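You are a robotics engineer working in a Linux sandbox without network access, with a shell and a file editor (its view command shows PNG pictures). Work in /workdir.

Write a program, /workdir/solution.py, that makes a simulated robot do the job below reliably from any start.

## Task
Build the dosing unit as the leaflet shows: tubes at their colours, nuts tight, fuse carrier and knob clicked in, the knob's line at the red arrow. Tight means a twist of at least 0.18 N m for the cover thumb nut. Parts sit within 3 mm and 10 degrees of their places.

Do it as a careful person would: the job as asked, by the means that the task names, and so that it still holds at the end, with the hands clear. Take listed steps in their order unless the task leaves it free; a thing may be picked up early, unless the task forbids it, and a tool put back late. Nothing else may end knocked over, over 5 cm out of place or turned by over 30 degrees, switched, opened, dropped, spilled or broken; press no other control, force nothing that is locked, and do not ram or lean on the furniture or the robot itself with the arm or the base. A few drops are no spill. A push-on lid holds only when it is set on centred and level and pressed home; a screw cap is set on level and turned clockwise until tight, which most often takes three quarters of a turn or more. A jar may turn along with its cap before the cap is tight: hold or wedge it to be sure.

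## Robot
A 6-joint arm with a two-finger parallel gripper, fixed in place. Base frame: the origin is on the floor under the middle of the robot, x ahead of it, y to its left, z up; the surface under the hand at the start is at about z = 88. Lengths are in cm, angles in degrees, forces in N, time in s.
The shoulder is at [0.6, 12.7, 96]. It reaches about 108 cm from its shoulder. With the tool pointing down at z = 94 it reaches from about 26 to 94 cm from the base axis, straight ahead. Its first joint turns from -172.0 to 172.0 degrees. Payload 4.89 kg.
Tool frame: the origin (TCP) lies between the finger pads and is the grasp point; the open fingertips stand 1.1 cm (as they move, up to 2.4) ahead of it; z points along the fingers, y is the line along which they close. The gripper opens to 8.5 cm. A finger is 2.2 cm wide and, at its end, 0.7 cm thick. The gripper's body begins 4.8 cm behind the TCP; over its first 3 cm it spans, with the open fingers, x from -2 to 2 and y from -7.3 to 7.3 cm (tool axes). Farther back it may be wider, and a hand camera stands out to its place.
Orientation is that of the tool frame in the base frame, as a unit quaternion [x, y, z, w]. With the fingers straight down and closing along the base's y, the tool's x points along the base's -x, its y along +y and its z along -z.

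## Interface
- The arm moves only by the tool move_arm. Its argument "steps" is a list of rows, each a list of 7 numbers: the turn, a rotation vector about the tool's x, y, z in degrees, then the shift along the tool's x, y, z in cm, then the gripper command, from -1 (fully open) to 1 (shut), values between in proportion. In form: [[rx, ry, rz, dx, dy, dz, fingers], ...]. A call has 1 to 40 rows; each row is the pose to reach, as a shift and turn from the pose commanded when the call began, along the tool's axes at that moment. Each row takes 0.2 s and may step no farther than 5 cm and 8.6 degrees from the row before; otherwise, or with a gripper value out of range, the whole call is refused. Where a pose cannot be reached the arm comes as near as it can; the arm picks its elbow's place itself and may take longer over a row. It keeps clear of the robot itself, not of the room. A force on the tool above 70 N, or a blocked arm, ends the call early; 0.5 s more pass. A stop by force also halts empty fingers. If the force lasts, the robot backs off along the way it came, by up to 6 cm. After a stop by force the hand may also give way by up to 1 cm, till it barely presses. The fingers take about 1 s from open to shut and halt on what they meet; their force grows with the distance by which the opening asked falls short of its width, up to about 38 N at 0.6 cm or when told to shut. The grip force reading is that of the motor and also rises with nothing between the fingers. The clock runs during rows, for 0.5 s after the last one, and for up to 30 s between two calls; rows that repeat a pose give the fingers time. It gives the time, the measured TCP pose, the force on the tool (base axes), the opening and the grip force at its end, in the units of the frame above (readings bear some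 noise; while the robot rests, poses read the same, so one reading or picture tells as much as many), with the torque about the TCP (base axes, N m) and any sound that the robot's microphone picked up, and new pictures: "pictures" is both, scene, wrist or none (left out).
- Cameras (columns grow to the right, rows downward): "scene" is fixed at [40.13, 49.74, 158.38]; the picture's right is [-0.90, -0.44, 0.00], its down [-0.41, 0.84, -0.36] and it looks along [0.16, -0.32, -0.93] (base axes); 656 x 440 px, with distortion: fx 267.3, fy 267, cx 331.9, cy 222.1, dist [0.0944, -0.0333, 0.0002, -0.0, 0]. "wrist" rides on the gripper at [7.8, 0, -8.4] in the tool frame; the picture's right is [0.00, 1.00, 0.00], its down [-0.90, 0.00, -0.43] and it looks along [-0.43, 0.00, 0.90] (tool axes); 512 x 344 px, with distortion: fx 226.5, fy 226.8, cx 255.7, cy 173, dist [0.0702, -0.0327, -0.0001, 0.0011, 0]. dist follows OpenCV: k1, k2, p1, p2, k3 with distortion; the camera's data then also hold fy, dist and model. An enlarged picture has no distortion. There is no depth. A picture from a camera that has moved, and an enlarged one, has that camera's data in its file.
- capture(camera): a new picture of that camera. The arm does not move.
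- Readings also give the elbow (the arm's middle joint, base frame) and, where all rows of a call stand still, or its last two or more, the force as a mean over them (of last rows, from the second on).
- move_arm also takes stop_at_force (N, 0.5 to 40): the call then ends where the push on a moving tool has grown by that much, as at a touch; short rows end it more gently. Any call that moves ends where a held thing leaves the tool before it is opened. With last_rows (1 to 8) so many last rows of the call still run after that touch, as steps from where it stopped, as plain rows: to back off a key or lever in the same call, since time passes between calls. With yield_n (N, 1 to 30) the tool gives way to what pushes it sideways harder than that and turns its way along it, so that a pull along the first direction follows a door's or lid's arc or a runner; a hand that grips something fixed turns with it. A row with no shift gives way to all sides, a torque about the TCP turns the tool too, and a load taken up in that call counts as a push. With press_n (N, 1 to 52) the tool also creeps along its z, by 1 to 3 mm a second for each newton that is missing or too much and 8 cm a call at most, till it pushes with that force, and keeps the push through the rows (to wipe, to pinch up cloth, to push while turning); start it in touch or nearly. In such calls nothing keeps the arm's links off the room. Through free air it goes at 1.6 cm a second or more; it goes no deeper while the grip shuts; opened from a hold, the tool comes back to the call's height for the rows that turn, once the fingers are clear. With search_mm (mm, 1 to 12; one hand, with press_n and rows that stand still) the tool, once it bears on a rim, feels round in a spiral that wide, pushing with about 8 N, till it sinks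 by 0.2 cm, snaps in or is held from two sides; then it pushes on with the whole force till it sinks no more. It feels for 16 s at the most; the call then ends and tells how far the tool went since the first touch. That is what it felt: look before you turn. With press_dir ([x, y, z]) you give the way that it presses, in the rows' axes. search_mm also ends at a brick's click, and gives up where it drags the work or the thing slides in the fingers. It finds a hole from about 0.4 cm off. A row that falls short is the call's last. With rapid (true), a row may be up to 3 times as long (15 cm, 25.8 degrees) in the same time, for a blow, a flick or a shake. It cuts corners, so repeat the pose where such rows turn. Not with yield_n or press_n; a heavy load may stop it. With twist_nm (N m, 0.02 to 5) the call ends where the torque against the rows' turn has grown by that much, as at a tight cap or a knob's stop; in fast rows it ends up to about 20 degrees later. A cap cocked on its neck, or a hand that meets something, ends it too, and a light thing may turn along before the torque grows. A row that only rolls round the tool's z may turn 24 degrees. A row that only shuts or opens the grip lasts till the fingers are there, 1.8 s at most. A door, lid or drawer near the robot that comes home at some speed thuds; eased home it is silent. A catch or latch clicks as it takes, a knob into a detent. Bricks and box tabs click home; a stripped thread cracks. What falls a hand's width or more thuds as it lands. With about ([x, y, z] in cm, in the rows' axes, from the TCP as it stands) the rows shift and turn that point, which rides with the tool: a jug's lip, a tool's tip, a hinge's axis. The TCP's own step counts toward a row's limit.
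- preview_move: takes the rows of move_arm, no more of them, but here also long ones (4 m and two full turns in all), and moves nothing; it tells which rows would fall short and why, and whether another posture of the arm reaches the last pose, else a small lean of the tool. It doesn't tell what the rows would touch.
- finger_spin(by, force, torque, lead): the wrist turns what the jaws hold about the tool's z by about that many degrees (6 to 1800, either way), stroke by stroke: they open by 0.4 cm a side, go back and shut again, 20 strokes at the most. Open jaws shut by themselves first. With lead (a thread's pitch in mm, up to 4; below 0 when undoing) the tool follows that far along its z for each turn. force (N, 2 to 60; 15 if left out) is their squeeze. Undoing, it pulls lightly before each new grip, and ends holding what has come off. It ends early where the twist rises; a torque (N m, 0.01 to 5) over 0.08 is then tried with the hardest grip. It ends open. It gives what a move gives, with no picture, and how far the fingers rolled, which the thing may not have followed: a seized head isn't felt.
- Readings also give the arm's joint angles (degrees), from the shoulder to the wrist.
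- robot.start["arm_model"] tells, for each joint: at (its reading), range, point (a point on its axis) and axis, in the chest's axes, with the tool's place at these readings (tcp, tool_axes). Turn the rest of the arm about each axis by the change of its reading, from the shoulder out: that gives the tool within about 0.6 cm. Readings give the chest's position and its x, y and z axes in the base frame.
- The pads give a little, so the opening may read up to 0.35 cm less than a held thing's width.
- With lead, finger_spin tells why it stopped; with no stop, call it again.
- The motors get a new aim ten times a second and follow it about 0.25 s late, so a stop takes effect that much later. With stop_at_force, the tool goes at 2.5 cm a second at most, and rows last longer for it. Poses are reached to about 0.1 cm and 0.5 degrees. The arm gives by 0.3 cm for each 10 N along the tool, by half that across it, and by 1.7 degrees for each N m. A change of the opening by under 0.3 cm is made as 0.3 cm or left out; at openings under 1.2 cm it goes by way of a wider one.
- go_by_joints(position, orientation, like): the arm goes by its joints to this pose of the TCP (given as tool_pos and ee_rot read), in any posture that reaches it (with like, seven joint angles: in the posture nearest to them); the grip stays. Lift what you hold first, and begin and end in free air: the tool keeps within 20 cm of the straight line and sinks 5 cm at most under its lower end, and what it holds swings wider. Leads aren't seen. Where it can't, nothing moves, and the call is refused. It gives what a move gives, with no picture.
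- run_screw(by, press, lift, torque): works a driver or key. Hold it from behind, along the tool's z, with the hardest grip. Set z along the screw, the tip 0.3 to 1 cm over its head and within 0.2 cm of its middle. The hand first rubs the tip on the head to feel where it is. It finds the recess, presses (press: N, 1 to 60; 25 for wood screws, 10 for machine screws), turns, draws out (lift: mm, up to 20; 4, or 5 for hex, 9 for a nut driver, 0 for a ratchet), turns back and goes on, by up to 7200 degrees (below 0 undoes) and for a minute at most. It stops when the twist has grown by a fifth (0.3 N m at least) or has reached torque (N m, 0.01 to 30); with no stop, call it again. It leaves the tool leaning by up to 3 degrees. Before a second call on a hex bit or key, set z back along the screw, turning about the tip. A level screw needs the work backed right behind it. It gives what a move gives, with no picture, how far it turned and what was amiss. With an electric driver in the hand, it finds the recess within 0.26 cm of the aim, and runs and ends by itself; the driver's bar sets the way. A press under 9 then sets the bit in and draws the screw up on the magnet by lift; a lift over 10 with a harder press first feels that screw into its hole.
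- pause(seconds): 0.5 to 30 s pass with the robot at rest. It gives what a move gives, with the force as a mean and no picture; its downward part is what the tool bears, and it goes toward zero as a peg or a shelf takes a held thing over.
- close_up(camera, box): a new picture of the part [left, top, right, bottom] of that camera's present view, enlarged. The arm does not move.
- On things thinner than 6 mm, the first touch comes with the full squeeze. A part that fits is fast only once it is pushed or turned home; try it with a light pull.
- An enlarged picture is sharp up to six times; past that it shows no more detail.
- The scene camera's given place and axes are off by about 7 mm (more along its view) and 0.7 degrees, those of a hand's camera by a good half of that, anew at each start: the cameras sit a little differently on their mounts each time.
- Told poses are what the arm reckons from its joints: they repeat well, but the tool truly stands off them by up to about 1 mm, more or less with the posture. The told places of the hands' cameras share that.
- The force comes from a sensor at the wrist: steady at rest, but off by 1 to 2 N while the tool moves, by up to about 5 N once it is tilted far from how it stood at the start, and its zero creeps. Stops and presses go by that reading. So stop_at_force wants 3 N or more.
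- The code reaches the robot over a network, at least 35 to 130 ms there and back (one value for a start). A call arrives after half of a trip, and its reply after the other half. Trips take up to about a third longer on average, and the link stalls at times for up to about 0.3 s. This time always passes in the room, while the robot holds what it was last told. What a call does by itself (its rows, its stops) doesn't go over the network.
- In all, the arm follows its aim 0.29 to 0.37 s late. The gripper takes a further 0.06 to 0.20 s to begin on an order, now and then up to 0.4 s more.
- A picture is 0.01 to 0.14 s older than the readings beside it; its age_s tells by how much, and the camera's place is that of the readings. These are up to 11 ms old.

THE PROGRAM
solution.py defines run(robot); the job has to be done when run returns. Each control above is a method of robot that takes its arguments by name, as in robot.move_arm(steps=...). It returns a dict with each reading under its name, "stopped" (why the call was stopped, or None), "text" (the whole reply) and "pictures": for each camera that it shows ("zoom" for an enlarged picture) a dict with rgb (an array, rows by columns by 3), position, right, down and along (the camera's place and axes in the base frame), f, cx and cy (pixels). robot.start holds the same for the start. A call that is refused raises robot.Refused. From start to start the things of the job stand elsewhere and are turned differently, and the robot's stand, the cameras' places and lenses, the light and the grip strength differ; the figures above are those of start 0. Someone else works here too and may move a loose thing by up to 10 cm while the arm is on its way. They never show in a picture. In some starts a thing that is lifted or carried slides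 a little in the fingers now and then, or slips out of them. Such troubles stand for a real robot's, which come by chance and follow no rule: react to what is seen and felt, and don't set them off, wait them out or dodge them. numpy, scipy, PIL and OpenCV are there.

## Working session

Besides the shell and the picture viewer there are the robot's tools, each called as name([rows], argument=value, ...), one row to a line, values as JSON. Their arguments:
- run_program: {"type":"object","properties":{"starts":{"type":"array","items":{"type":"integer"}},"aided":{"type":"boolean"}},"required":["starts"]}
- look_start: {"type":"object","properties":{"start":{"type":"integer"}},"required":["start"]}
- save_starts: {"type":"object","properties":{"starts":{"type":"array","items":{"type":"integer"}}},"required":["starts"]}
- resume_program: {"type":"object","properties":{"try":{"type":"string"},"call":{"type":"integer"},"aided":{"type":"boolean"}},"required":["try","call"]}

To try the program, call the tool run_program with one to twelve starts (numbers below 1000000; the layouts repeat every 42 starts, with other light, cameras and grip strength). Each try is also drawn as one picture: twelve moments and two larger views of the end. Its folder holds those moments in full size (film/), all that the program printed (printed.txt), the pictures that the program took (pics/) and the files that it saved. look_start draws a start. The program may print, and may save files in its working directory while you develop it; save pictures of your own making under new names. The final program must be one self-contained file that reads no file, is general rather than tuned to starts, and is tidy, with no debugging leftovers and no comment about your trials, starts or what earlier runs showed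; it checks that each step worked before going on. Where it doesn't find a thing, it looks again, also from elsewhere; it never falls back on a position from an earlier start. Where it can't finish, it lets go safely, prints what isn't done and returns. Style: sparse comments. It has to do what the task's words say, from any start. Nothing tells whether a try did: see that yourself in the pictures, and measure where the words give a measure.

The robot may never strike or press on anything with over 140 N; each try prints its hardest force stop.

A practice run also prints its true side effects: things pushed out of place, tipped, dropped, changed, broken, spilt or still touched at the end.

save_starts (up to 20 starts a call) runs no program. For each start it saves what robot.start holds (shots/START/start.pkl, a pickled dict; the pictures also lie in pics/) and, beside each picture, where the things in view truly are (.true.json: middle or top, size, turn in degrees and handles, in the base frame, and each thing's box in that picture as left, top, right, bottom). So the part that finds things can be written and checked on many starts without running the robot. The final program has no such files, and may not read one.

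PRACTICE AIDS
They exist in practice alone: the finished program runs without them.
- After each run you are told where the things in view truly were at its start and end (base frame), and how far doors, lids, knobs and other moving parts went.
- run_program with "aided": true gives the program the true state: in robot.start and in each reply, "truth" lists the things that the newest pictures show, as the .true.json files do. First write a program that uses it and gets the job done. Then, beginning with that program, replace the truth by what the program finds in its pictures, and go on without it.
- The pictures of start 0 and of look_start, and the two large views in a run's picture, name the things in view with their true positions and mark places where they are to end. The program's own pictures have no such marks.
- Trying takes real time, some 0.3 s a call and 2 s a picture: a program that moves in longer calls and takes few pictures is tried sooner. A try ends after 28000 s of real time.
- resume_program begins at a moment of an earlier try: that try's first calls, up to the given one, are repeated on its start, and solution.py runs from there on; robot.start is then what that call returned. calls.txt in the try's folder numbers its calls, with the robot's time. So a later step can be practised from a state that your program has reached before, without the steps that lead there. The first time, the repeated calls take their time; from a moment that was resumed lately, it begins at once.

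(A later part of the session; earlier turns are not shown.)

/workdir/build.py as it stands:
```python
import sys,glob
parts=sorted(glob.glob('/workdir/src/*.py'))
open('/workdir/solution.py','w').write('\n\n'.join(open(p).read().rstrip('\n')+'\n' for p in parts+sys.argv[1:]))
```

```bash
cd /workdir && wc -l src/*.py hooks.py build.py && cat src/a_geom.py src/b_models.py
```

```text
  253 src/a_geom.py
  134 src/b_models.py
  234 src/c_vision.py
  110 src/d_arm.py
  140 src/e_bench.py
  228 src/f_plan.py
  420 src/g_job.py
  141 hooks.py
    3 build.py
 1663 total
"""Builds the dosing unit. Lengths are in cm, poses are 4x4 matrices."""
import collections
import contextlib
import functools
import itertools

import cv2
import numpy as np
from scipy import ndimage, sparse
from scipy.optimize import linprog
from scipy.spatial.transform import Rotation

# ---------------------------------------------------------------- geometry


def shift(x=0.0, y=0.0, z=0.0):
    T = np.eye(4)
    T[:3, 3] = x, y, z
    return T


def turn(axis, degrees):
    T = np.eye(4)
    i, j = {'x': (1, 2), 'y': (2, 0), 'z': (0, 1)}[axis]
    T[i, i] = T[j, j] = np.cos(np.radians(degrees))
    T[j, i] = np.sin(np.radians(degrees))
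    T[i, j] = -T[j, i]
    return T


def from_vector(v):
    T = shift(*v[:3])
    T[:3, :3] = Rotation.from_rotvec(v[3:], degrees=True).as_matrix()
    return T


def to_vector(T):
    return np.r_[T[:3, 3], Rotation.from_matrix(T[:3, :3]).as_rotvec(degrees=True)]


def inv(T):
    return np.linalg.inv(T)


def apply(T, points):
    return np.asarray(points, float) @ T[:3, :3].T + T[:3, 3]


def apply_each(poses, points):
    return points @ np.swapaxes(poses[..., :3, :3], -1, -2) + poses[..., None, :3, 3]


def norm(v):
    return np.linalg.norm(v, axis=-1)


def unit(v):
    return v / (norm(v)[..., None] + 1e-12)


def wrap(degrees, period=360):
    return (degrees + period / 2) % period - period / 2


def heading(v):
    return np.degrees(np.arctan2(v[1], v[0]))


def tilt(T):
    return np.degrees(np.arccos(np.clip(T[..., 2, 2], -1, 1)))


def apart(a, b):
    """The distance and the angle between two poses."""
    return norm(to_vector(inv(a) @ b).reshape(2, 3))


def within(a, b, distance, angle):
    return np.all(apart(a, b) < (distance, angle))


def grid(*axes):
    return np.stack(np.meshgrid(*axes, indexing='ij'), -1).reshape(-1, len(axes))


def span(reach, step):
    return np.arange(-round(reach / step), round(reach / step) + 1) * step


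# ---------------------------------------------------------------- solids and their edges


def segment(a, b, step):
    """Edge samples are rows of a point and its tangent."""
    a, b = np.array(a, float), np.array(b, float)
    n = max(1, round(norm(b - a) / step))
    t = (np.arange(n)[:, None] + 0.5) / n
    return np.c_[a + t * (b - a), np.tile(unit(b - a), (n, 1))]


def arc(x, y, z, r, step, half_angle=np.pi):
    n = max(10, round(2 * half_angle * r / step))
    a = ((np.arange(n) + 0.5) / n * 2 - 1) * half_angle
    return np.c_[x + r * np.cos(a), y + r * np.sin(a), z + 0 * a, -np.sin(a), np.cos(a), 0 * a]


def loop(corners, z, step):
    corners = np.c_[corners, np.full(len(corners), z)]
    return np.vstack([segment(a, b, step) for a, b in zip(corners, np.roll(corners, -1, 0))])


def bend(y, z, r, front, step):
    legs = [segment((front, y + s * r, z), (0, y + s * r, z), step) for s in (-1, 1)]
    return np.vstack(legs + [arc(0, y, z, r, step, np.pi / 2)])


def flanks(path, r, eye):
    """The two outlines of a round bar along a path."""
    side = r * unit(np.cross(path[:, 3:], eye - path[:, :3]))
    return np.vstack([np.c_[path[:, :3] + s * side, s * path[:, 3:]] for s in (-1, 1)])


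class Box:
    def __init__(self, x, y, z, fillet=0.0, drawn=True):
        self.lo, self.hi = np.sort(np.array([x, y, z], float)).T
        self.fillet, self.drawn = fillet, drawn

    def holds(self, points):
        return np.ones(points.shape[:-1], bool)

    def contains(self, points):
        return ((points > self.lo) & (points < self.hi)).all(-1) & self.holds(points)

    def cloud(self, step):
        points = grid(*(np.linspace(a + 0.03, b - 0.03, int((b - a) / step) + 2) for a, b in zip(self.lo, self.hi)))
        return points[self.holds(points)]

    def edges(self, eye, step):
        ends, out = np.array([self.lo + self.fillet, self.hi - self.fillet]), []
        for k, i, j in itertools.product(range(3), (0, 1), (0, 1)):
            a, b = (ends[np.roll([e, i, j], k), range(3)] for e in (0, 1))
            outward = np.roll([0, 2 * i - 1, 2 * j - 1], k)
            normal = unit(outward)
            if np.sum(outward * (eye - a) > 0) == 1:
                normal = unit(np.cross(b - a, eye - a))
                normal *= np.sign(normal @ outward)
            out.append(segment(a + self.fillet * normal, b + self.fillet * normal, step))
        return np.vstack(out)


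class Cylinder(Box):
    def __init__(self, r, z, at=(0, 0), bore=0.0, drawn=True):
        super().__init__((at[0] - r, at[0] + r), (at[1] - r, at[1] + r), z, drawn=drawn)
        self.at, self.r, self.bore = np.array(at, float), r, bore

    def holds(self, points):
        d = norm(points[..., :2] - self.at)
        return (d < self.r - 0.02) & (d > self.bore + 0.02)

    def edges(self, eye, step):
        low, high = self.lo[2], self.hi[2]
        out = [arc(*self.at, z, self.r, step) for z in (low, high)]
        out.append(flanks(segment((*self.at, low), (*self.at, high), step), self.r, eye))
        if self.bore:
            out += [arc(*self.at, z, self.bore, step / 2) for z in (low, high)]
        return np.vstack(out)


class Wall(Box):
    """A U-shaped wall, open towards -x."""

    def __init__(self, y, radii, front, z):
        super().__init__((front, radii[1]), (y - radii[1], y + radii[1]), z)
        self.y, self.radii = y, radii

    def holds(self, points):
        d = np.hypot(np.maximum(points[..., 0], 0), points[..., 1] - self.y)
        return (d > self.radii[0] + 0.01) & (d < self.radii[1] - 0.01)

    def edges(self, eye, step):
        return np.vstack([bend(self.y, z, r, self.lo[0], step) for r in self.radii for z in (self.lo[2], self.hi[2])])


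class Mark:
    """A flat outline."""
    drawn = True

    def __init__(self, corners, z):
        self.corners, self.z = np.array(corners, float), z

    def edges(self, eye, step):
        return loop(self.corners, self.z, step / 2)


def rectangle(x, y, dx, dy):
    return [(x - dx, y - dy), (x + dx, y - dy), (x + dx, y + dy), (x - dx, y + dy)]


class Knurl(Cylinder):
    def __init__(self, r, root, teeth, z, bore=0.0, phase=0.0):
        super().__init__(r, z, bore=bore)
        a = np.radians(phase + (np.arange(teeth)[:, None] + [-0.37, -0.143, 0.143, 0.37]).ravel() * 360 / teeth)
        self.corners = np.tile([root, r, r, root], teeth)[:, None] * np.c_[np.cos(a), np.sin(a)]

    def edges(self, eye, step):
        low, high = self.lo[2], self.hi[2]
        if abs(eye[2] - (low + high) / 2) < 0.25 * norm(eye):
            return super().edges(eye, step)
        near = high if eye[2] > high else low
        out = [loop(self.corners, near, step), flanks(segment((0, 0, low), (0, 0, high), step), self.r, eye)]
        return np.vstack(out + [arc(0, 0, near, self.bore, step / 3)] * bool(self.bore))


class Hose(Wall):
    def __init__(self, radius, r, front, z):
        super().__init__(0, (radius - r, radius + r), front, (z - r, z + r))
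        self.radius, self.r, self.z = radius, r, z

    def holds(self, points):
        d = np.hypot(np.maximum(points[..., 0], 0), points[..., 1]) - self.radius
        return np.hypot(d, points[..., 2] - self.z) < self.r - 0.03

    def edges(self, eye, step):
        return flanks(bend(0, self.z, self.radius, self.lo[0], step), self.r, eye)


class Ring(Mark):
    def __init__(self, r, z, at=(0, 0)):
        self.r, self.z, self.at = r, z, at

    def edges(self, eye, step):
        return arc(*self.at, self.z, self.r, step / 2)


def bodies(solids):
    return [solid for solid in solids if isinstance(solid, Box)]


def cloud(solids, step):
    return np.vstack([solid.cloud(step) for solid in bodies(solids)])


def hidden(solids, points, eye):
    """Which points these solids hide from the eye."""
    solids, ray, out = bodies(solids), eye - points + 1e-9, np.zeros(len(points), bool)
    a, b = (np.array([[s.lo + 0.01 for s in solids], [s.hi - 0.01 for s in solids]])[:, :, None] - points) / ray
    near, far = np.maximum(np.minimum(a, b).max(2), 0), np.minimum(np.maximum(a, b).min(2), 1)
    crossed = (far - near) * norm(ray) > [[1.8 * s.fillet] for s in solids]
    for k in np.flatnonzero(crossed.any(1)):
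        hit = crossed[k]
        t = np.linspace(near[k, hit], far[k, hit], 16)[..., None]
        out[hit] |= solids[k].holds(points[hit] + t * ray[hit]).any(0)
    return out
# ---------------------------------------------------------------- the unit, its parts and the hand
# The unit's frame lies on its top at the middle shaft, with x towards the studs.

PUMPS = (11.8, 0.0, -11.8)
STUD, PIN, LABEL = 4.56, 1.8, -7.6
FUSE_AT, KNOB_AT = (-9.4, 5.9), (-9.4, -5.9)
MAT, TABLE = -4.8, -6.0


def pump(y):
    return [Mark(rectangle(LABEL, y, 0.8, 3.3), 0.024), Cylinder(0.89, (0, 0.06), (0, y)),
            Wall(y, (3.7, 4.2), -4.42, (0, 2.6)), Wall(y, (2.78, 3.7), -4.42, (0, 0.8)),
            Box((-6.24, -4.42), (y - 4.19, y + 4.19), (0, 0.8)), Box((-6.24, -5.98), (y - 4.19, y + 4.19), (0.8, 1.16)),
            Box((-0.4, 0.4), (y - 0.25, y + 0.25), (0.06, 1.96)), Cylinder(0.2, (2.1, 3.1), (0, y)),
            Cylinder(0.63, (0, 2.6), (STUD, y)), Cylinder(0.3, (2.6, 3.92), (STUD, y))]


CASE = Box((-11.38, 5.78), (-17.6, 17.6), (MAT, 0), drawn=False)
UNIT = [solid for y in PUMPS for solid in pump(y)] + [
    Cylinder(1.05, (0, 1.15), FUSE_AT, bore=0.687), Cylinder(0.3, (0.2, 1.37), KNOB_AT),
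    Mark([(-7.93, -5.9), (-7.33, -6.19), (-7.33, -5.61)], 0.024), CASE]

ROTOR = [Cylinder(0.83, (0, 2.0)), Mark(rectangle(0, 0, 0.434, 0.284), 2.0)] + [
    solid for s in (-1, 1) for solid in (Box((0.5 * s, 2.4 * s), (-0.6, 0.6), (0, 0.35), 0.06),
                                         Cylinder(0.25, (0.35, 1.78), (PIN * s, 0)))]
ROLLER = [Cylinder(0.9, (0.03, 1.67), bore=0.284)]
TUBE = [Hose(3.19, 0.44, -4.45, 0.44), Box((-5.84, -4.45), (-3.99, 3.99), (0, 1.65), 0.07)] + [
    Box((-7, -5.84), (2.8 * s, 3.6 * s), (0.05, 0.85), drawn=False) for s in (-1, 1)]
COVER = [Box((-3.995, 5.405), (-4.2, 4.2), (0, 0.3)), Box((-2.89, -1.71), (-1.5, 1.5), (0.2, 1.7), 0.15),
         Mark(rectangle(-2.3, 0, 0.42, 1.38), 0), *(Ring(r, z, (x, 0)) for r, x in ((0.257, 0), (0.364, STUD)) for z in (0, 0.3))]
NUT = [Knurl(1.323, 1.205, 18, (0.35, 1.4), bore=0.33), Cylinder(0.68, (0, 0.35)), Ring(0.35, 0)]
KNOB = [Knurl(1.25, 1.138, 14, (0, 1.8), phase=-3), Mark(rectangle(0.624, 0, 0.431, 0.097), 1.8)]
FUSE = [Cylinder(0.645, (0, 1.2)), Cylinder(0.845, (1.2, 2.45))]

BOARD = Box((-11.95, 19.05), (-40, 40), (TABLE, MAT))
SCALE = [((20.4, 37), (-29.3, -8.8), -5.5), ((19.6, 22), (-25.3, -23), -2), ((21, 37), (-27, -11), -0.5),
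         ((22.5, 37), (-26, -12), 5)]
PRINTER = [((17.3, 36), (-58, -40.5), -5.3), ((9.4, 19), (-53.5, -45), -2.6), ((16.5, 19), (-57, -52), 1.5),
           ((18.4, 35), (-55.5, -42.7), 4.3), ((24, 28), (-52, -46), 6.6)]
LEAFLET = [((x, 45), (-4.5, 39), top) for x, top in ((20.5, -4), (21.5, -2), (22.5, 2), (24.5, 10), (28, 25))]
STORES = [((32, 38), (-38.5, -32.5), 0), ((-4, 33), (-80, -61), 4), ((22.5, 45), (43.5, 55), 4),
          ((26, 45), (55, 80), 15), ((1, 26), (54.5, 80), 3), ((-15, 1), (55, 80), -3), ((38, 45), (-80, 80), 40)]
EQUIPMENT = [Box(x, y, (TABLE, top)) for x, y, top in SCALE + PRINTER + LEAFLET + STORES]
SHELF = Box((10.2, 99), (-99, 99), (45.5, 99))


class Hold:
    """Where the pads can bear on a part of this width: along the z of any of `frames`, over `length`."""

    def __init__(self, start, top, width, yaws, sideways=0):
        middle = shift(*start[:2], (start[2] + top) / 2)
        self.frames = np.array([middle @ turn('z', yaw) @ turn('x', sideways) for yaw in yaws])
        self.length, self.width = top - start[2], width


class Kind:
    """A sort of part.

    It is fitted with the first of its `holds`; the others serve to get it out of an awkward place. `looks` are the
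    turns at which it looks different, and `side` those when it lies on its side.
    """

    def __init__(self, name, count, solids, colour, holds, looks, side=()):
        self.name, self.count, self.solids, self.colour = name, count, solids, colour
        self.holds, self.looks, self.side = holds, looks, side
        self.dense, self.sparse = cloud(solids, 0.14), cloud(solids, 0.5)
        self.height, self.size = self.dense[:, 2].max() + 0.03, norm(self.dense[:, :2]).max() + 0.02
        self.middle = np.array([0.7, 0, 0.3]) if solids is COVER else holds[0].frames[0, :3, 3]
        self.flat, self.grey, self.zoom = self.size > 4, colour[2][1] < 0.3, min(self.size + 1.8, 7.5)
        self.plain, centre = self.grey and not self.flat, shift(*(solids[0].lo + solids[0].hi) / 2)
        self.twins = [np.eye(4)] + [centre @ turn(axis, 180) @ inv(centre) for axis in 'xyz']
        self.upright, self.inverted = self.resting(np.eye(4)), self.resting(turn('x', 180))
        self.lying = self.resting(turn('y', -90) @ turn('z', 90))

    def resting(self, turned):
        """The pose at this turn that has the part's middle over the origin and its lowest point level with it."""
        pose = turned @ shift(*-self.middle)
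        return shift(z=0.03 - apply(pose, self.dense)[:, 2].min()) @ pose


def round_holds(low, height, width, yaws):
    return [Hold((0, 0, low), height, width, yaws), Hold((0, 0, height / 2 - 0.4), height / 2 + 0.4, height, (0, 90, 180, 270), 90)]


# Colours are a hue with its tolerance, then ranges of saturation and of brightness against the unit's case.
TUBE_COLOURS = {'blue': (219, 14, (0.45, 1), (0.2, 2)), 'pink': (339, 12, (0.2, 0.6), (0.3, 2)),
                'yellow': (48, 10, (0.55, 1), (0.3, 2))}
RED = (1, 10, (0.55, 1), (0.1, 2))
AROUND, FINELY = range(0, 360, 15), np.arange(84) * 360 / 84
TUBE_HOLDS = [Hold((-5.145, 0, 0.75), 1.65, 1.4, (-90, 90)), Hold((-5.145, 0, 0.1), 1.2, 7.98, (0, 180)),
              *(Hold((-2.4, y, 0.3), 0.6, 0.85, (0, 180)) for y in (-3.19, 3.19))]
ROTOR_HOLDS = [Hold((0, 0, 0.7), 2, 1.6, (0, 180)), Hold((0, 0, 0.7), 1.8, 4.1, (-90, 90)), Hold((0, 0, 0), 0.35, 4.8, (-90, 90)),
               Hold((0, 0, 0.6), 1.4, 2, (0, 90, 180, 270), 90), *(Hold((x, 0, 0.8), 1.8, 0.5, (0, 180)) for x in (-2.2, 2.2))]
COVER_HOLDS = [Hold((-2.3, 0, 0.7), 1.7, 1.2, (-90, 90)), Hold((-2.3, 0, 0.7), 1.7, 3, (0, 180)),
               Hold((-2.6, 0, 0), 0.3, 8.4, (0, 180))]
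KINDS = {kind.name: kind for kind in (
    *(Kind(name + ' tube', 1, TUBE, colour, TUBE_HOLDS, FINELY) for name, colour in TUBE_COLOURS.items()),
    Kind('rotor', 3, ROTOR, (23, 9, (0.55, 1), (0.1, 2)), ROTOR_HOLDS, range(0, 180, 9)),
    Kind('knob', 1, KNOB, (184, 14, (0.45, 1), (0.1, 2)), round_holds(0.5, 1.8, 2.4, AROUND), FINELY),
    Kind('fuse', 1, FUSE, RED, round_holds(1.5, 2.45, 1.7, AROUND) + [Hold((0, 0, 0), 0.7, 1.3, AROUND)], [0], range(0, 360, 12)),
    Kind('cover', 3, COVER, (190, 55, (0.035, 0.21), (0.3, 2)), COVER_HOLDS, FINELY),
    Kind('nut', 3, NUT, (0, 180, (0, 0.2), (0, 0.45)), round_holds(0.4, 1.4, 2.5, range(0, 360, 20)), range(-8, 9, 4)),
    Kind('roller', 6, ROLLER, (0, 180, (0, 0.14), (0.35, 2)), round_holds(0.8, 1.67, 1.78, AROUND), [0], range(-84, 90, 12)))}


def fingertip(width):
    """How far the fingertips stand ahead of the TCP at this opening."""
    return np.sqrt(5.749 ** 2 - (width / 2 - 0.56) ** 2) - 3.33


def hand(width):
    h, t = width / 2, fingertip(width)
    sides = [(Box((-1.14, 1.14), (s * (h - 0.03), s * (h + 0.8)), (t - 3.8, t + 0.02)),
              Box((-0.75, 0.75), (s * h, s * (h + 1.7)), (t - 5, t - 0.35)),
              Box((-1.5, 1.5), (s * (h + 0.1), s * (h + 2.3)), (t - 7, t - 3.8)),
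              Box((-2, 2), (s * h * 0.6, s * 7.3), (-9, t - 5.6))) for s in (-1, 1)]
    return [*sides[0], *sides[1], Box((-3.8, 3.8), (-3.8, 3.8), (-14, -7.2))]


@functools.lru_cache
def fingers(width):
    """Points of the pads, with their rounded corners, and of the linkage behind them."""
    h, t = width / 2, fingertip(width)
    pad = [Box((-x, x), (h, h + y), (t - 3, t - z)) for x, y, z in ((1.14, 0.68, 0.1), (0.7, 1.3, 0.55))]
    linkage = [(h + 1.4, t - 3), (h + 2.6, t - 4.4), (h + 3.2, t - 4.8), (6.3 + h / 6, -6.5 - h / 2)]
    profile = np.vstack([np.linspace(a, b, n) for a, b, n in zip(linkage, linkage[1:], (4, 2, 9))])
    half = np.vstack([cloud(pad, 0.6), grid(span(0.9, 0.45), [h, h + 0.3, h + 0.6], [t])]
                     + [np.c_[x * np.where(profile[:, 1] > t - 4, 0.75, 1.45), profile] for x in span(1, 0.5)])
    return np.vstack([half, half * (1, -1, 1)])


LENS = (7.7, 0, -8.5)
BODY = cloud([Cylinder(4.2, (-22, -7.5)), Box((-1.5, 1.5), (-2, 2), (-7, -1.8)),
              Box((4, 9.2), (-1.6, 1.6), (-12, -7)), Box((-6.3, -4), (-2, 2), (-14, -9))], 1.8)
```

```bash
cd /workdir && cat src/c_vision.py src/d_arm.py
```

```text
# ---------------------------------------------------------------- fitting models to pictures


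def sample(image, uv, mode=cv2.INTER_LINEAR):
    return cv2.remap(image, np.float32(uv), None, mode)


class View:
    """An undistorted picture with its camera and the (solids, pose) pairs that block its sight."""

    def __init__(self, picture, origin=np.eye(4), mount=np.eye(4), blockers=()):
        axes = Rotation.from_matrix(np.array([picture[k] for k in ('right', 'down', 'along')]).T)
        told = from_vector(np.r_[picture['position'], axes.as_rotvec(degrees=True)])
        self.camera, self.blockers = inv(origin) @ told @ mount, list(blockers)
        self.rgb, self.f, self.centre = picture['rgb'], picture['f'], np.array([picture['cx'], picture['cy']])
        self.size = np.array(self.rgb.shape[1::-1])
        self.smooth = cv2.GaussianBlur(np.float32(self.rgb), (0, 0), 1.0)
        self.gx, self.gy = cv2.Sobel(self.smooth, -1, 1, 0) / 8, cv2.Sobel(self.smooth, -1, 0, 1) / 8
        self.light = cv2.GaussianBlur(self.smooth.mean(2), (0, 0), 3) + 40

    @property
    def eye(self):
        return self.camera[:3, 3]

    def project(self, points):
        p = apply(inv(self.camera), points)
        return p[..., :2] / np.maximum(p[..., 2:], 1e-3) * self.f + self.centre

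    def scale(self, point):
        """Pixels per cm at this point."""
        return self.f / norm(point - self.eye)

    def on_plane(self, pixel, z):
        ray = self.camera[:3, :3] @ np.r_[(pixel - self.centre) / self.f, 1]
        return self.eye + ray * (z - self.eye[2]) / min(ray[2], -1e-3)

    def colours(self, points):
        return sample(self.smooth, self.project(points)[None])

    def sees(self, points):
        uv = self.project(points)
        seen = ((uv > 4) & (uv < self.size - 5)).all(1)
        for solids, pose in self.blockers:
            seen[seen] = ~hidden(solids, apply(inv(pose), points[seen]), apply(inv(pose), self.eye))
        return seen

    def outline(self, solids, pose, spacing=5):
        """The model's edges that face the camera, in its own frame."""
        eye = apply(inv(pose), self.eye)
        edges = np.vstack([s.edges(eye, spacing / self.scale(pose[:3, 3])) for s in solids if s.drawn])
        return edges[~hidden(solids, edges[:, :3], eye)]

    def normals(self, edges, pose):
        uv = self.project(apply(pose, edges[:, :3]))
        along = unit(self.project(apply(pose, edges[:, :3] + 0.01 * edges[:, 3:])) - uv)
        return uv, np.c_[-along[:, 1], along[:, 0]]

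    def offsets(self, uv, normal, reach):
        """Distance in pixels to the likeliest edge along each normal, and that edge's strength."""
        steps, along = span(reach + 1, 0.5), np.c_[normal[:, 1], -normal[:, 0]]
        line = uv[:, None] + steps[:, None] * normal[:, None]
        gx, gy = (sum(sample(g, line + k * along[:, None], cv2.INTER_CUBIC) for k in (-1.5, 0, 1.5)) / 3
                  for g in (self.gx, self.gy))
        across, askew = (norm(gx * d[:, None, :1] + gy * d[:, None, 1:]) for d in (normal, along))
        strength = ((across - 1.5 * askew) / (sample(self.light, line) + 1e-3))[:, 1:-1]
        before, middle, after = across[:, :-2], across[:, 1:-1], across[:, 2:]
        strength[(middle <= before) | (middle < after) | (strength < 0.012)] = 0
        best = np.arange(len(uv)), np.argmax(np.sqrt(strength) * np.exp(-0.85 * (steps[1:-1] / reach) ** 2), 1)
        a, b, c = before[best], middle[best], after[best]
        return steps[best[1] + 1] + np.clip(0.25 * (a - c) / (a - 2 * b + c - 1e-9), -0.5, 0.5), strength[best]

    def measure(self, solids, pose, reach):
        """Edge offsets, their weights, and their derivatives by the model's and the camera's pose."""
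        edges = self.outline(solids, pose)
        edges = edges[self.sees(apply(pose, edges[:, :3]))]
        if not len(edges):
            return np.zeros(0), np.zeros(0), np.zeros((0, 12))
        uv, normal = self.normals(edges, pose)
        offset, strength = self.offsets(uv, normal, reach)
        relative = inv(self.camera) @ pose
        p = apply(relative, edges[:, :3])
        by_point = self.f / p[:, 2:] * np.c_[normal, -(normal * p[:, :2]).sum(1) / p[:, 2]]
        by_model = by_point @ relative[:3, :3]
        slope = np.c_[by_model, np.radians(np.cross(edges[:, :3], by_model)), -by_point, -np.radians(np.cross(p, by_point))]
        return offset, strength, slope

    def support(self, solids, pose):
        """The share of the model's edges in sight that the picture bears out."""
        tolerance = 0.6 + 0.02 * self.scale(pose[:3, 3])
        offset, strength, _ = self.measure(solids, pose, 2 * tolerance)
        return np.sum((strength > 0) & (np.abs(offset) < tolerance)) / (len(offset) + 2)


def weights(offset, strength, reach):
    return np.minimum(strength / 0.06, 1) / (1 + (4 * offset / reach) ** 2) ** 2


def fit(solids, pose, view, spread, reach=0.3, frame=None):
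    """Refines a pose that is good to `reach`; `spread` is how far it may shift and turn in `frame`."""
    frame = pose if frame is None else frame
    inside, moved, prior = inv(frame) @ pose, np.zeros(6), np.diag(np.array(spread, float) ** -2)
    carry = np.array([to_vector(inv(inside) @ from_vector(1e-4 * e) @ inside) / 1e-4 for e in np.eye(6)]).T
    for share in (1, 0.8, 0.6, 0.4, 0.25, 0.15, 0, 0):
        pixels = max(2.5, share * reach * view.scale(pose[:3, 3]))
        offset, strength, slope = view.measure(solids, pose, pixels)
        J = slope[:, :6] @ carry
        weighted = J.T * weights(offset, strength, pixels) * (2.5 / pixels) ** 2
        moved += np.linalg.solve(prior + weighted @ J, weighted @ offset - prior @ moved)
        pose = frame @ from_vector(moved) @ inside
    return pose


def fit_mount(pose, views):
    """The unit's pose and the wrist camera's error of mounting, from views at several tilts."""
    H, g = np.diag(np.array([2, 2, 2, 0.001, 0.001, 2, 1, 1, 1, 1, 1, 1]) ** -2.0), np.zeros(12)
    jitter = np.diag(np.array([0.03, 0.03, 0.03, 0.1, 0.1, 0.1]) ** -2.0)
    for view in views:
        for _, seen in scan(UNIT, [pose @ shift(z=z) for z in span(0.8, 0.4)], view, 1.5)[:1]:
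            seen = fit(UNIT, seen, view, [0.5, 0.5, 0.5, 1, 1, 1], 0.4)
            offset, strength, slope = view.measure(UNIT, seen, 2.5)
            own = slope.T * weights(offset, strength, 2.5) * 10 @ slope
            own -= own[:, 6:] @ np.linalg.solve(own[6:, 6:] + jitter, own[6:])
            H, g = H + own, g + own[:, :6] @ to_vector(inv(pose) @ seen)
    step = np.linalg.solve(H, g)
    return pose @ from_vector(step[:6]), from_vector(step[6:])


def edge_field(image, blur):
    """Edge directions as doubled-angle vectors, about 1 long on any clear edge."""
    image = cv2.GaussianBlur(image, (0, 0), blur)
    gx, gy = cv2.Sobel(image, -1, 1, 0) / 8, cv2.Sobel(image, -1, 0, 1) / 8
    xx, yy, xy = (gx * gx).sum(2), (gy * gy).sum(2), (gx * gy).sum(2)
    size, faint = np.sqrt(xx + yy) + 1e-6, 0.05 * (image.mean(2) + 40) / np.hypot(1.3, blur)
    return np.float32(np.dstack([xx - yy, 2 * xy]) / (size * (size + faint))[..., None])


def doubled(normals):
    return np.c_[normals[:, 0] ** 2 - normals[:, 1] ** 2, 2 * normals[:, 0] * normals[:, 1]]


def scan(solids, poses, view, reach, step=0.15, axes=np.eye(3)[:2]):
    """These poses, each at its best shift along the axes, with their scores, best first."""
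    field = edge_field(view.smooth, 0.5 * step * view.scale(poses[0][:3, 3]))
    shifts, found = grid(*[span(reach, step)] * len(axes)) @ axes, []
    for pose in poses:
        edges = view.outline(solids, pose, max(3, 0.35 * view.scale(pose[:3, 3])))
        count = len(edges)
        edges = edges[view.sees(apply(pose, edges[:, :3]))]
        if len(edges) > 8:
            values = sample(field, view.project(apply(pose, edges[:, :3]) + shifts[:, None]))
            score = (values * doubled(view.normals(edges, pose)[1])).sum((1, 2)) / (max(len(edges), count / 2) + 5)
            found.append((score.max(), shift(*shifts[score.argmax()]) @ pose))
    return sorted(found, key=lambda f: -f[0])


def scan_all_turns(kind, view, point):
    """Poses of a part that lies anyhow about a point, with their scores, best first."""
    cell, half, reach = max(norm(kind.sparse - kind.middle).max() / 20, 0.12), 32, 12
    ray = point - view.eye
    right = unit(np.cross(view.camera[:3, 1], ray))
    axes = dict(right=right, down=np.cross(unit(ray), right), along=unit(ray))
    steps = span((half + reach) * cell, cell / 3)
    plane = point + grid(steps, steps) @ [axes['down'], right]
    patch = View(dict(axes, position=view.eye, f=norm(ray) / cell, cx=0, cy=0,
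                      rgb=sample(view.smooth, view.project(plane).reshape(len(steps), -1, 2))))
    seen = ndimage.minimum_filter(view.sees(plane).reshape(len(steps), -1), 9)
    field = (edge_field(patch.smooth, 1.7) * seen[..., None])[::3, ::3]
    windows = np.lib.stride_tricks.sliding_window_view(field, (2 * reach + 1,) * 2, (0, 1))
    shifted = windows.reshape(-1, (2 * reach + 1) ** 2)
    # Rolls about the line of sight and changes of distance are complex factors on the outline.
    factors, found = np.outer(np.exp(1j * np.radians(range(0, 360, 6))), [0.93, 1, 1.07, 1.15]).reshape(-1, 1), []
    for pitch in (pitch for pitch in range(6, 180, 12) if abs(pitch - 90) > 20 or not kind.flat):
        for yaw in kind.looks[::int(len(kind.looks) / 32 / np.sin(np.radians(pitch))) + 1]:
            model = turn('y', pitch) @ turn('z', yaw) @ shift(*-kind.middle)
            pose = patch.camera @ shift(z=norm(ray)) @ model
            uv, normal = (v @ [1, 1j] for v in patch.normals(patch.outline(kind.solids, pose, 1.5), pose))
            at, values = (factors * uv).ravel(), (factors / abs(factors) * normal) ** 2 / (len(uv) + 15)
            row, column = (np.int32(np.clip(np.round(v) + half, 0, 2 * half)) for v in (at.imag, at.real))
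            index = 2 * (row * (2 * half + 1) + column)[:, None] + [0, 1]
            scores = sparse.csr_matrix((np.float32(values.view(float)).ravel(), index.ravel(), np.arange(len(factors) + 1) * 2 * len(uv)),
                                       (len(factors), len(shifted))) @ shifted
            k, i, j = np.unravel_index(scores.argmax(), (len(factors), *windows.shape[3:]))
            place = shift(*np.array([(j - reach) * cell, (i - reach) * cell, norm(ray)]) / abs(factors[k]))
            found.append((scores.max(), patch.camera @ place @ turn('z', np.angle(factors[k, 0], True)) @ model))
    return sorted(found, key=lambda f: -f[0])


def peaks(score, least, spacing):
    found = np.argwhere((score > least) & (score == ndimage.maximum_filter(score, spacing)))
    return found[np.argsort(-score[tuple(found.T)])]


def spot_outlines(view, outlines, z, least, cell=0.15):
    """Places on a level plane where one of these flat outlines shows."""
    axis = span(36, cell)
    plane = (grid(axis, axis, [z]) + [*view.eye[:2], 0]).reshape(len(axis), -1, 3)
    uv = view.project(plane)
    inside = ndimage.minimum_filter(((uv > 0) & (uv < view.size - 1)).all(2), 7)
    window = ndimage.find_objects(np.uint8(inside))[0]
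    field, best = edge_field(sample(view.smooth, uv[window]), 1.0) * inside[window][..., None], 0
    for edges in outlines:
        cells = np.int32(np.round(edges[:, :2] / cell))
        half = np.abs(cells).max()
        kernel = np.zeros((2 * half + 1, 2 * half + 1, 2), np.float32)
        np.add.at(kernel, tuple(cells.T + half), doubled(edges[:, 3:5] * [1, -1]) / len(edges))
        best = np.maximum(best, sum(cv2.filter2D(field[..., k], -1, kernel[..., k], borderType=cv2.BORDER_CONSTANT)
                                    for k in (0, 1)))
    return [plane[window][i, j] for i, j in peaks(best, least, 2 * half)[:25]]


def tinted(image, colour):
    """Which pixels of a white-balanced image have this colour."""
    hue, saturation, value = cv2.split(cv2.cvtColor(image, cv2.COLOR_RGB2HSV))
    middle, tolerance, (s0, s1), (v0, v1) = colour
    return (np.abs(wrap(hue - middle)) <= tolerance) & (s0 <= saturation) & (saturation <= s1) & (v0 <= value) & (value <= v1)


def spot_unit(view, height):
    """Where the dark pump housings on their light case match the picture best."""
    cell = 0.5
    xs, ys = np.arange(-10.5, 5.1, cell), span(17, cell)
    plan = grid(xs, ys, [0.5])
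    dark = np.any([solid.contains(plan) for solid in bodies(UNIT)], 0)
    template = cv2.GaussianBlur(np.float32(~dark).reshape(len(xs), -1), (0, 0), 1.2)
    axis = span(110, cell)
    floor, grey, found = grid(axis, axis, [1]), view.smooth.mean(2), []
    for yaw in range(-90, 91, 5):
        frame = shift(z=height) @ turn('z', yaw)
        image = sample(grey, view.project(apply(frame, floor)).reshape(len(axis), -1, 2))
        score = cv2.matchTemplate(cv2.GaussianBlur(image, (0, 0), 0.8), template, cv2.TM_CCOEFF_NORMED)
        score[cv2.matchTemplate(np.float32(image == 0), np.ones_like(template), cv2.TM_CCORR) > 0.2 * template.size] = 0
        i, j = np.unravel_index(score.argmax(), score.shape)
        found.append((score[i, j], frame @ shift(axis[i] - xs[0], axis[j] - ys[0])))
    return max(found, key=lambda f: f[0])
# ---------------------------------------------------------------- the arm

SHOULDER = (6.0, 0.0, 96.0)
OPEN, ROLL_LIMIT = 8.5, 168


def down(position, yaw, lean=0.0):
    """The tool pointing down, leaning towards `yaw`, which is where its camera looks."""
    return shift(*position) @ turn('z', yaw) @ turn('y', 180 - lean)


def backed(pose, distance):
    """This pose drawn back as steeply upward as the fingers allow."""
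    return shift(*distance * unit((0, 0, 1) - pose[2, 1] * pose[:3, 1])) @ pose


def posture(poses, shoulder):
    """For tool poses: the arm's spare reach, its last joint's angle, and the middles of its wrist joints."""
    x, z = poses[..., :3, 0], poses[..., :3, 2]
    wrist = poses[..., :3, 3] - 24.2 * z
    out = wrist - shoulder
    swing = np.arctan2(out[..., 1], out[..., 0]) - np.arcsin(13.33 / np.maximum(norm(out[..., :2]), 14))
    side = np.stack([-np.sin(swing), np.cos(swing), 0 * swing], -1)
    link = unit(np.cross(z, side))
    joints = np.stack([wrist, wrist - 10 * link, wrist - 10 * link - 13.33 * side], -2)
    roll = np.degrees(np.arctan2((np.cross(x, link) * z).sum(-1), -(link * x).sum(-1)))
    return 81.7 - norm(joints[..., 2, :] - shoulder), roll, joints


class Arm:
    """The robot, with all poses in the frame `origin`; `slack` leads from the tool's measured pose to its aim."""

    def __init__(self, robot):
        self.robot, self.reply, self.asked = robot, robot.start, OPEN
        self.origin, self.mount, self.slack, self.heard = np.eye(4), np.eye(4), np.eye(4), ''
        self.lens = View(robot.capture(camera='wrist')['pictures']['wrist'])
        self.camera = inv(self.pose) @ self.lens.camera

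    @property
    def pose(self):
        axes = Rotation.from_quat(self.reply['ee_rot']).as_rotvec(degrees=True)
        return inv(self.origin) @ from_vector(np.r_[self.reply['tool_pos'], axes])

    @property
    def shoulder(self):
        return apply(inv(self.origin), SHOULDER)

    @property
    def width(self):
        return self.reply['gripper_width']

    @property
    def yaw(self):
        return heading(self.pose[:, 1]) - 90

    @property
    def roll(self):
        return self.reply['joint angles'][-1]

    def send(self, steps, width=None, **options):
        """Runs steps of shift and turn; tells whether nothing stopped them."""
        self.asked = self.asked if width is None else width
        command = float(np.clip(1 - 2 * self.asked / OPEN, -1, 1))
        aim = self.pose @ self.slack @ from_vector(steps[-1])
        self.reply = self.robot.move_arm(steps=[[*np.roll(step, 3).tolist(), command] for step in steps], **options)
        self.heard += ' '.join(line for line in self.reply['text'].splitlines() if line.startswith('heard'))
        arrived = not self.reply['stopped'] and within(self.pose, aim, 0.3, 2)
        self.slack = from_vector(0.8 * arrived * to_vector(inv(self.pose) @ aim))
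        return not self.reply['stopped']

    def move(self, *goals, width=None, step=4.5, rest=0, **options):
        """Moves in straight lines through the goals; tells whether nothing stopped it."""
        path = [self.pose @ self.slack]
        for goal in goals or path[:]:
            v = to_vector(inv(path[-1]) @ goal)
            n = int(max(norm(v[:3]) / step, norm(v[3:]) / 8)) + 1
            path += [path[-1] @ from_vector(v * (k + 1) / n) for k in range(n)]
        now, later, back = path[1:35], path[35:], inv(path[0])
        if not self.send([to_vector(back @ pose) for pose in now + now[-1:] * rest], width, **options):
            return False
        if not within(self.pose, now[-1], 2.5, 5):
            return False
        return not later or self.move(*later, step=step, rest=rest, **options)

    def spin(self, degrees, width, step=23, lead=0.0, **options):
        """Sets the opening, then rolls about the tool's axis, advancing by `lead` each turn."""
        angles = np.linspace(0, degrees, int(abs(degrees) / step) + 2)
        return self.send([[0, 0, lead * a / 360, 0, 0, a] for a in angles], width, **options)

    def twist(self):
        """The torque about the vertical, at rest."""
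        self.reply = self.robot.pause(seconds=0.5)
        return self.reply['wrist_torque'][2]

    def look(self, point=None, radius=None, blockers=()):
        """A picture from the wrist, enlarged about a point if one is given."""
        size = self.lens.size
        box = 0, 0, *size
        if point is not None:
            self.lens.camera = self.pose @ self.camera @ self.mount
            depth = max(apply(inv(self.lens.camera), point)[2], 1)
            half = size * np.clip(radius * self.lens.f / depth / size[1], 1 / 12, 1 / 2)
            middle = np.clip(self.lens.project(point), half, size - half)
            box = *(middle - half), *(middle + half)
        picture = self.robot.close_up(camera='wrist', box=[float(v) for v in box])['pictures']['zoom']
        return View(picture, self.origin, self.mount, [(hand(self.width), self.pose), *blockers])

    def overview(self):
        height, width = self.robot.start['pictures']['scene']['rgb'].shape[:2]
        return View(self.robot.close_up(camera='scene', box=[0, 0, width, height])['pictures']['zoom'], self.origin)
```

```bash
cd /workdir && cat src/e_bench.py
```

```text
# ---------------------------------------------------------------- finding the parts


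class Part:
    def __init__(self, kind, pose, support=1.0):
        self.kind, self.pose, self.support = kind, pose, support
        self.at, self.model, self.astray = apply(pose, kind.middle), (kind.solids, pose), False

    @property
    def sure(self):
        return self.support > (0.79 if self.kind.name == 'roller' else 0.62)

    def covers(self, point, margin=0.5):
        return norm((apply(self.pose, self.kind.sparse) - point)[:, :2]).min() < margin


def ground(points, margin=0.0):
    xy = points[..., :2]
    over = [((xy > box.lo[:2] - margin) & (xy < box.hi[:2] + margin)).all(-1) for box in (CASE, BOARD)]
    return np.select(over, (0, MAT), TABLE)


def tippings(kind, pose):
    """How a flat part at this level pose may come to rest aslant, on an edge or on its own bumps."""
    points = apply(pose, kind.dense[::13])
    middle = points.mean(0)
    rows, poses = np.c_[(points - middle)[:, :2], np.ones(len(points))], []
    for margin, share in ((0, 0), (0, 0.5), (0.7, 0)):
        floor = ground(points, margin)
        weight = [*share * rows[floor == floor.min(), :2].mean(0), 1]
        a, b, rise = linprog(weight, -rows, points[:, 2] - floor, bounds=(None, None)).x
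        slanted = from_vector(np.r_[middle + (0, 0, rise), np.degrees([b, -a, 0])]) @ shift(*-middle) @ pose
        if 0.02 < np.hypot(a, b) < 0.5 and not any(within(slanted, other, 0.1, 1) for other in poses):
            poses.append(slanted)
    return poses


def distinct(scored, count):
    poses = []
    for _, pose in scored:
        if len(poses) < count and not any(within(pose, other, 1, 30) for other in poses):
            poses.append(pose)
    return poses


def rectangles(dx, dy, step):
    corners = np.c_[rectangle(0, 0, dx, dy), np.zeros(4)]
    return [loop(apply(turn('z', yaw), corners)[:, :2], 0, 0.2) for yaw in range(0, 180, step)]


class Finder:
    def __init__(self, white):
        self.white = white

    def tint(self, kind, view, point):
        """How much of the picture about this point has the kind's colour."""
        radius = (2.6 if kind.name == 'cover' else 0.55) * view.scale(point)
        ring = np.clip(view.project(point) + arc(0, 0, 0, radius, 1)[:, :2], 0, view.size - 1)
        return tinted(sample(view.smooth, ring[None]) / self.white, kind.colour).mean()

    def leads(self, kind, view, known, astray):
        """Pixels where a part of this kind may be, besides the known ones."""
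        if not kind.grey:
            mask = np.uint8(tinted(view.smooth / self.white, kind.colour))
            for part in known:
                hull = cv2.convexHull(np.int32(np.clip(view.project(apply(part.pose, kind.sparse)), -999, 999)))
                cv2.polylines(cv2.fillConvexPoly(mask, hull, 0), [hull], True, 0, int(0.6 * view.scale(part.at)) + 1)
            _, _, stats, middles = cv2.connectedComponentsWithStats(mask)
            return [middle for middle, area in zip(middles[1:], stats[1:, cv2.CC_STAT_AREA])
                    if area > (4 if kind.flat else 0.7) * view.scale(view.on_plane(middle, MAT)) ** 2]
        if kind.flat:
            shapes, rise, share = [(rectangles(4.7, 4.2, 4) + rectangles(4.5, 4, 4), 0.25)], 0.3, 0.6 if astray else 0.8
        else:
            shapes, rise, share = [([arc(0, 0, 0, kind.size, 0.1)], 0.25)], kind.height, 0.5
            shapes += [(rectangles(kind.size, kind.height / 2, 15), 0.36)] * astray
        points = [point for z in [MAT + rise] + [3] * astray for outlines, least in shapes
                  for point in spot_outlines(view, outlines, z, least) if self.tint(kind, view, point) > share]
        pixels = [view.project(point + (0, 0, kind.middle[2] - rise)) for point in points]
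        return [pixel for k, pixel in enumerate(pixels) if all(norm(pixel - other) > 7 for other in pixels[:k])]

    def examine(self, kind, view, lead, astray):
        """The part resting on a level top that best explains the picture about a lead."""
        pixel, found = view.project(lead), []
        rests = [(kind.upright, kind.looks), (kind.lying, kind.side)] + [(kind.inverted, kind.looks)] * astray
        for floor, (rest, yaws) in itertools.product([MAT, TABLE] + [0] * astray, rests):
            at = view.on_plane(pixel, floor + apply(rest, kind.middle)[2])
            if not len(yaws) or floor not in (ground(at, -1), ground(at, 1)):
                continue
            poses = [shift(*at[:2], floor) @ turn('z', yaw) @ rest for yaw in yaws]
            if kind.flat:
                found += self.fit_flat(kind, view, distinct(scan(kind.solids, poses, view, 1.5, 0.3), 4))
                continue
            for pose in distinct(scan(kind.solids, poses, view, 1.05), 2):
                pose = fit(kind.solids, pose, view, [0.3, 0.3, 0.02, 0.1, 0.1, 10], frame=pose @ inv(rest))
                if floor in (ground(apply(pose, kind.middle), margin) for margin in (-0.6, 0.6)):
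                    found.append(pose)
        return self.likeliest(kind, view, found)

    def examine_anyhow(self, kind, view, lead, relief, guesses):
        """The same for a part that may lie tilted, upside down or on other things."""
        poses, scored = list(guesses), scan_all_turns(kind, view, lead)
        for low, high, count in ((0, 25, 3), (25, 120, 3), (120, 180, 2)):
            poses += distinct([found for found in scored if low <= tilt(found[1]) <= high], count)
        for rest in (kind.upright, kind.inverted) if kind.flat and ground(lead, 3) == 0 else ():
            on_housing = shift(*view.on_plane(view.project(lead), 2.7))
            poses += distinct(scan(kind.solids, [on_housing @ turn('z', yaw) @ rest for yaw in kind.looks], view, 4, 0.2), 4)
        for reach in (0.8, 0.5, 0.25) if kind.flat else (0.3, 0.2):
            poses = [fit(kind.solids, pose, view, [0.5, 0.5, 0.5, 8, 8, 8], reach, pose @ shift(*kind.middle)) for pose in poses]
        if len(kind.looks) == 1:
            poses = [pose @ turn('z', heading(pose[2]) - 90) for pose in poses]
        clouds = apply_each(np.array(poses), kind.sparse)
        return self.likeliest(kind, view, [pose for pose, points in zip(poses, clouds)
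                                           if relief.bears(points) and view.sees(points).mean() > 0.6])

    def likeliest(self, kind, view, poses):
        """A part that is upside down, or a ring seen side on, shows fewer of its marks and has to fit better."""
        parts = [Part(kind, np.eye(4), 0)]
        for pose in (pose @ twin for pose in poses for twin in kind.twins):
            part, points = Part(kind, pose, view.support(kind.solids, pose)), apply(pose, kind.sparse)
            side_on = kind.plain and abs(unit(view.eye - part.at) @ pose[:3, 2]) < 0.25
            if side_on:
                part.support -= 0.11 * kind.size
            elif tilt(pose) > 120:
                part.support -= 0.04 if kind.flat or kind.name == 'nut' else 0.1
            buried = np.any([box.contains(points + (0, 0, 0.4)) for box in (CASE, *EQUIPMENT)], 0).mean()
            if self.tint(kind, view, part.at) > 0.35 and buried < 0.25:
                parts.append(part)
        return max(parts, key=lambda part: part.support)

    @staticmethod
    def fit_flat(kind, view, level):
        poses = []
        for pose in level:
            for rest in [pose] + tippings(kind, pose):
                seen = view.on_plane(view.project(pose[:3, 3]), rest[2, 3])
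                poses += [shift(*seen - rest[:3, 3]) @ rest @ turn('z', yaw) for yaw in (-3, 0, 3)]
        poses = distinct(scan(kind.solids, poses, view, 0.6, 0.2), 2) if poses else []
        for reach in (0.5, 0.25):
            poses = [fit(kind.solids, pose, view, [0.3, 0.3, 0.2, 2, 2, 3], reach) for pose in poses]
        return poses
```

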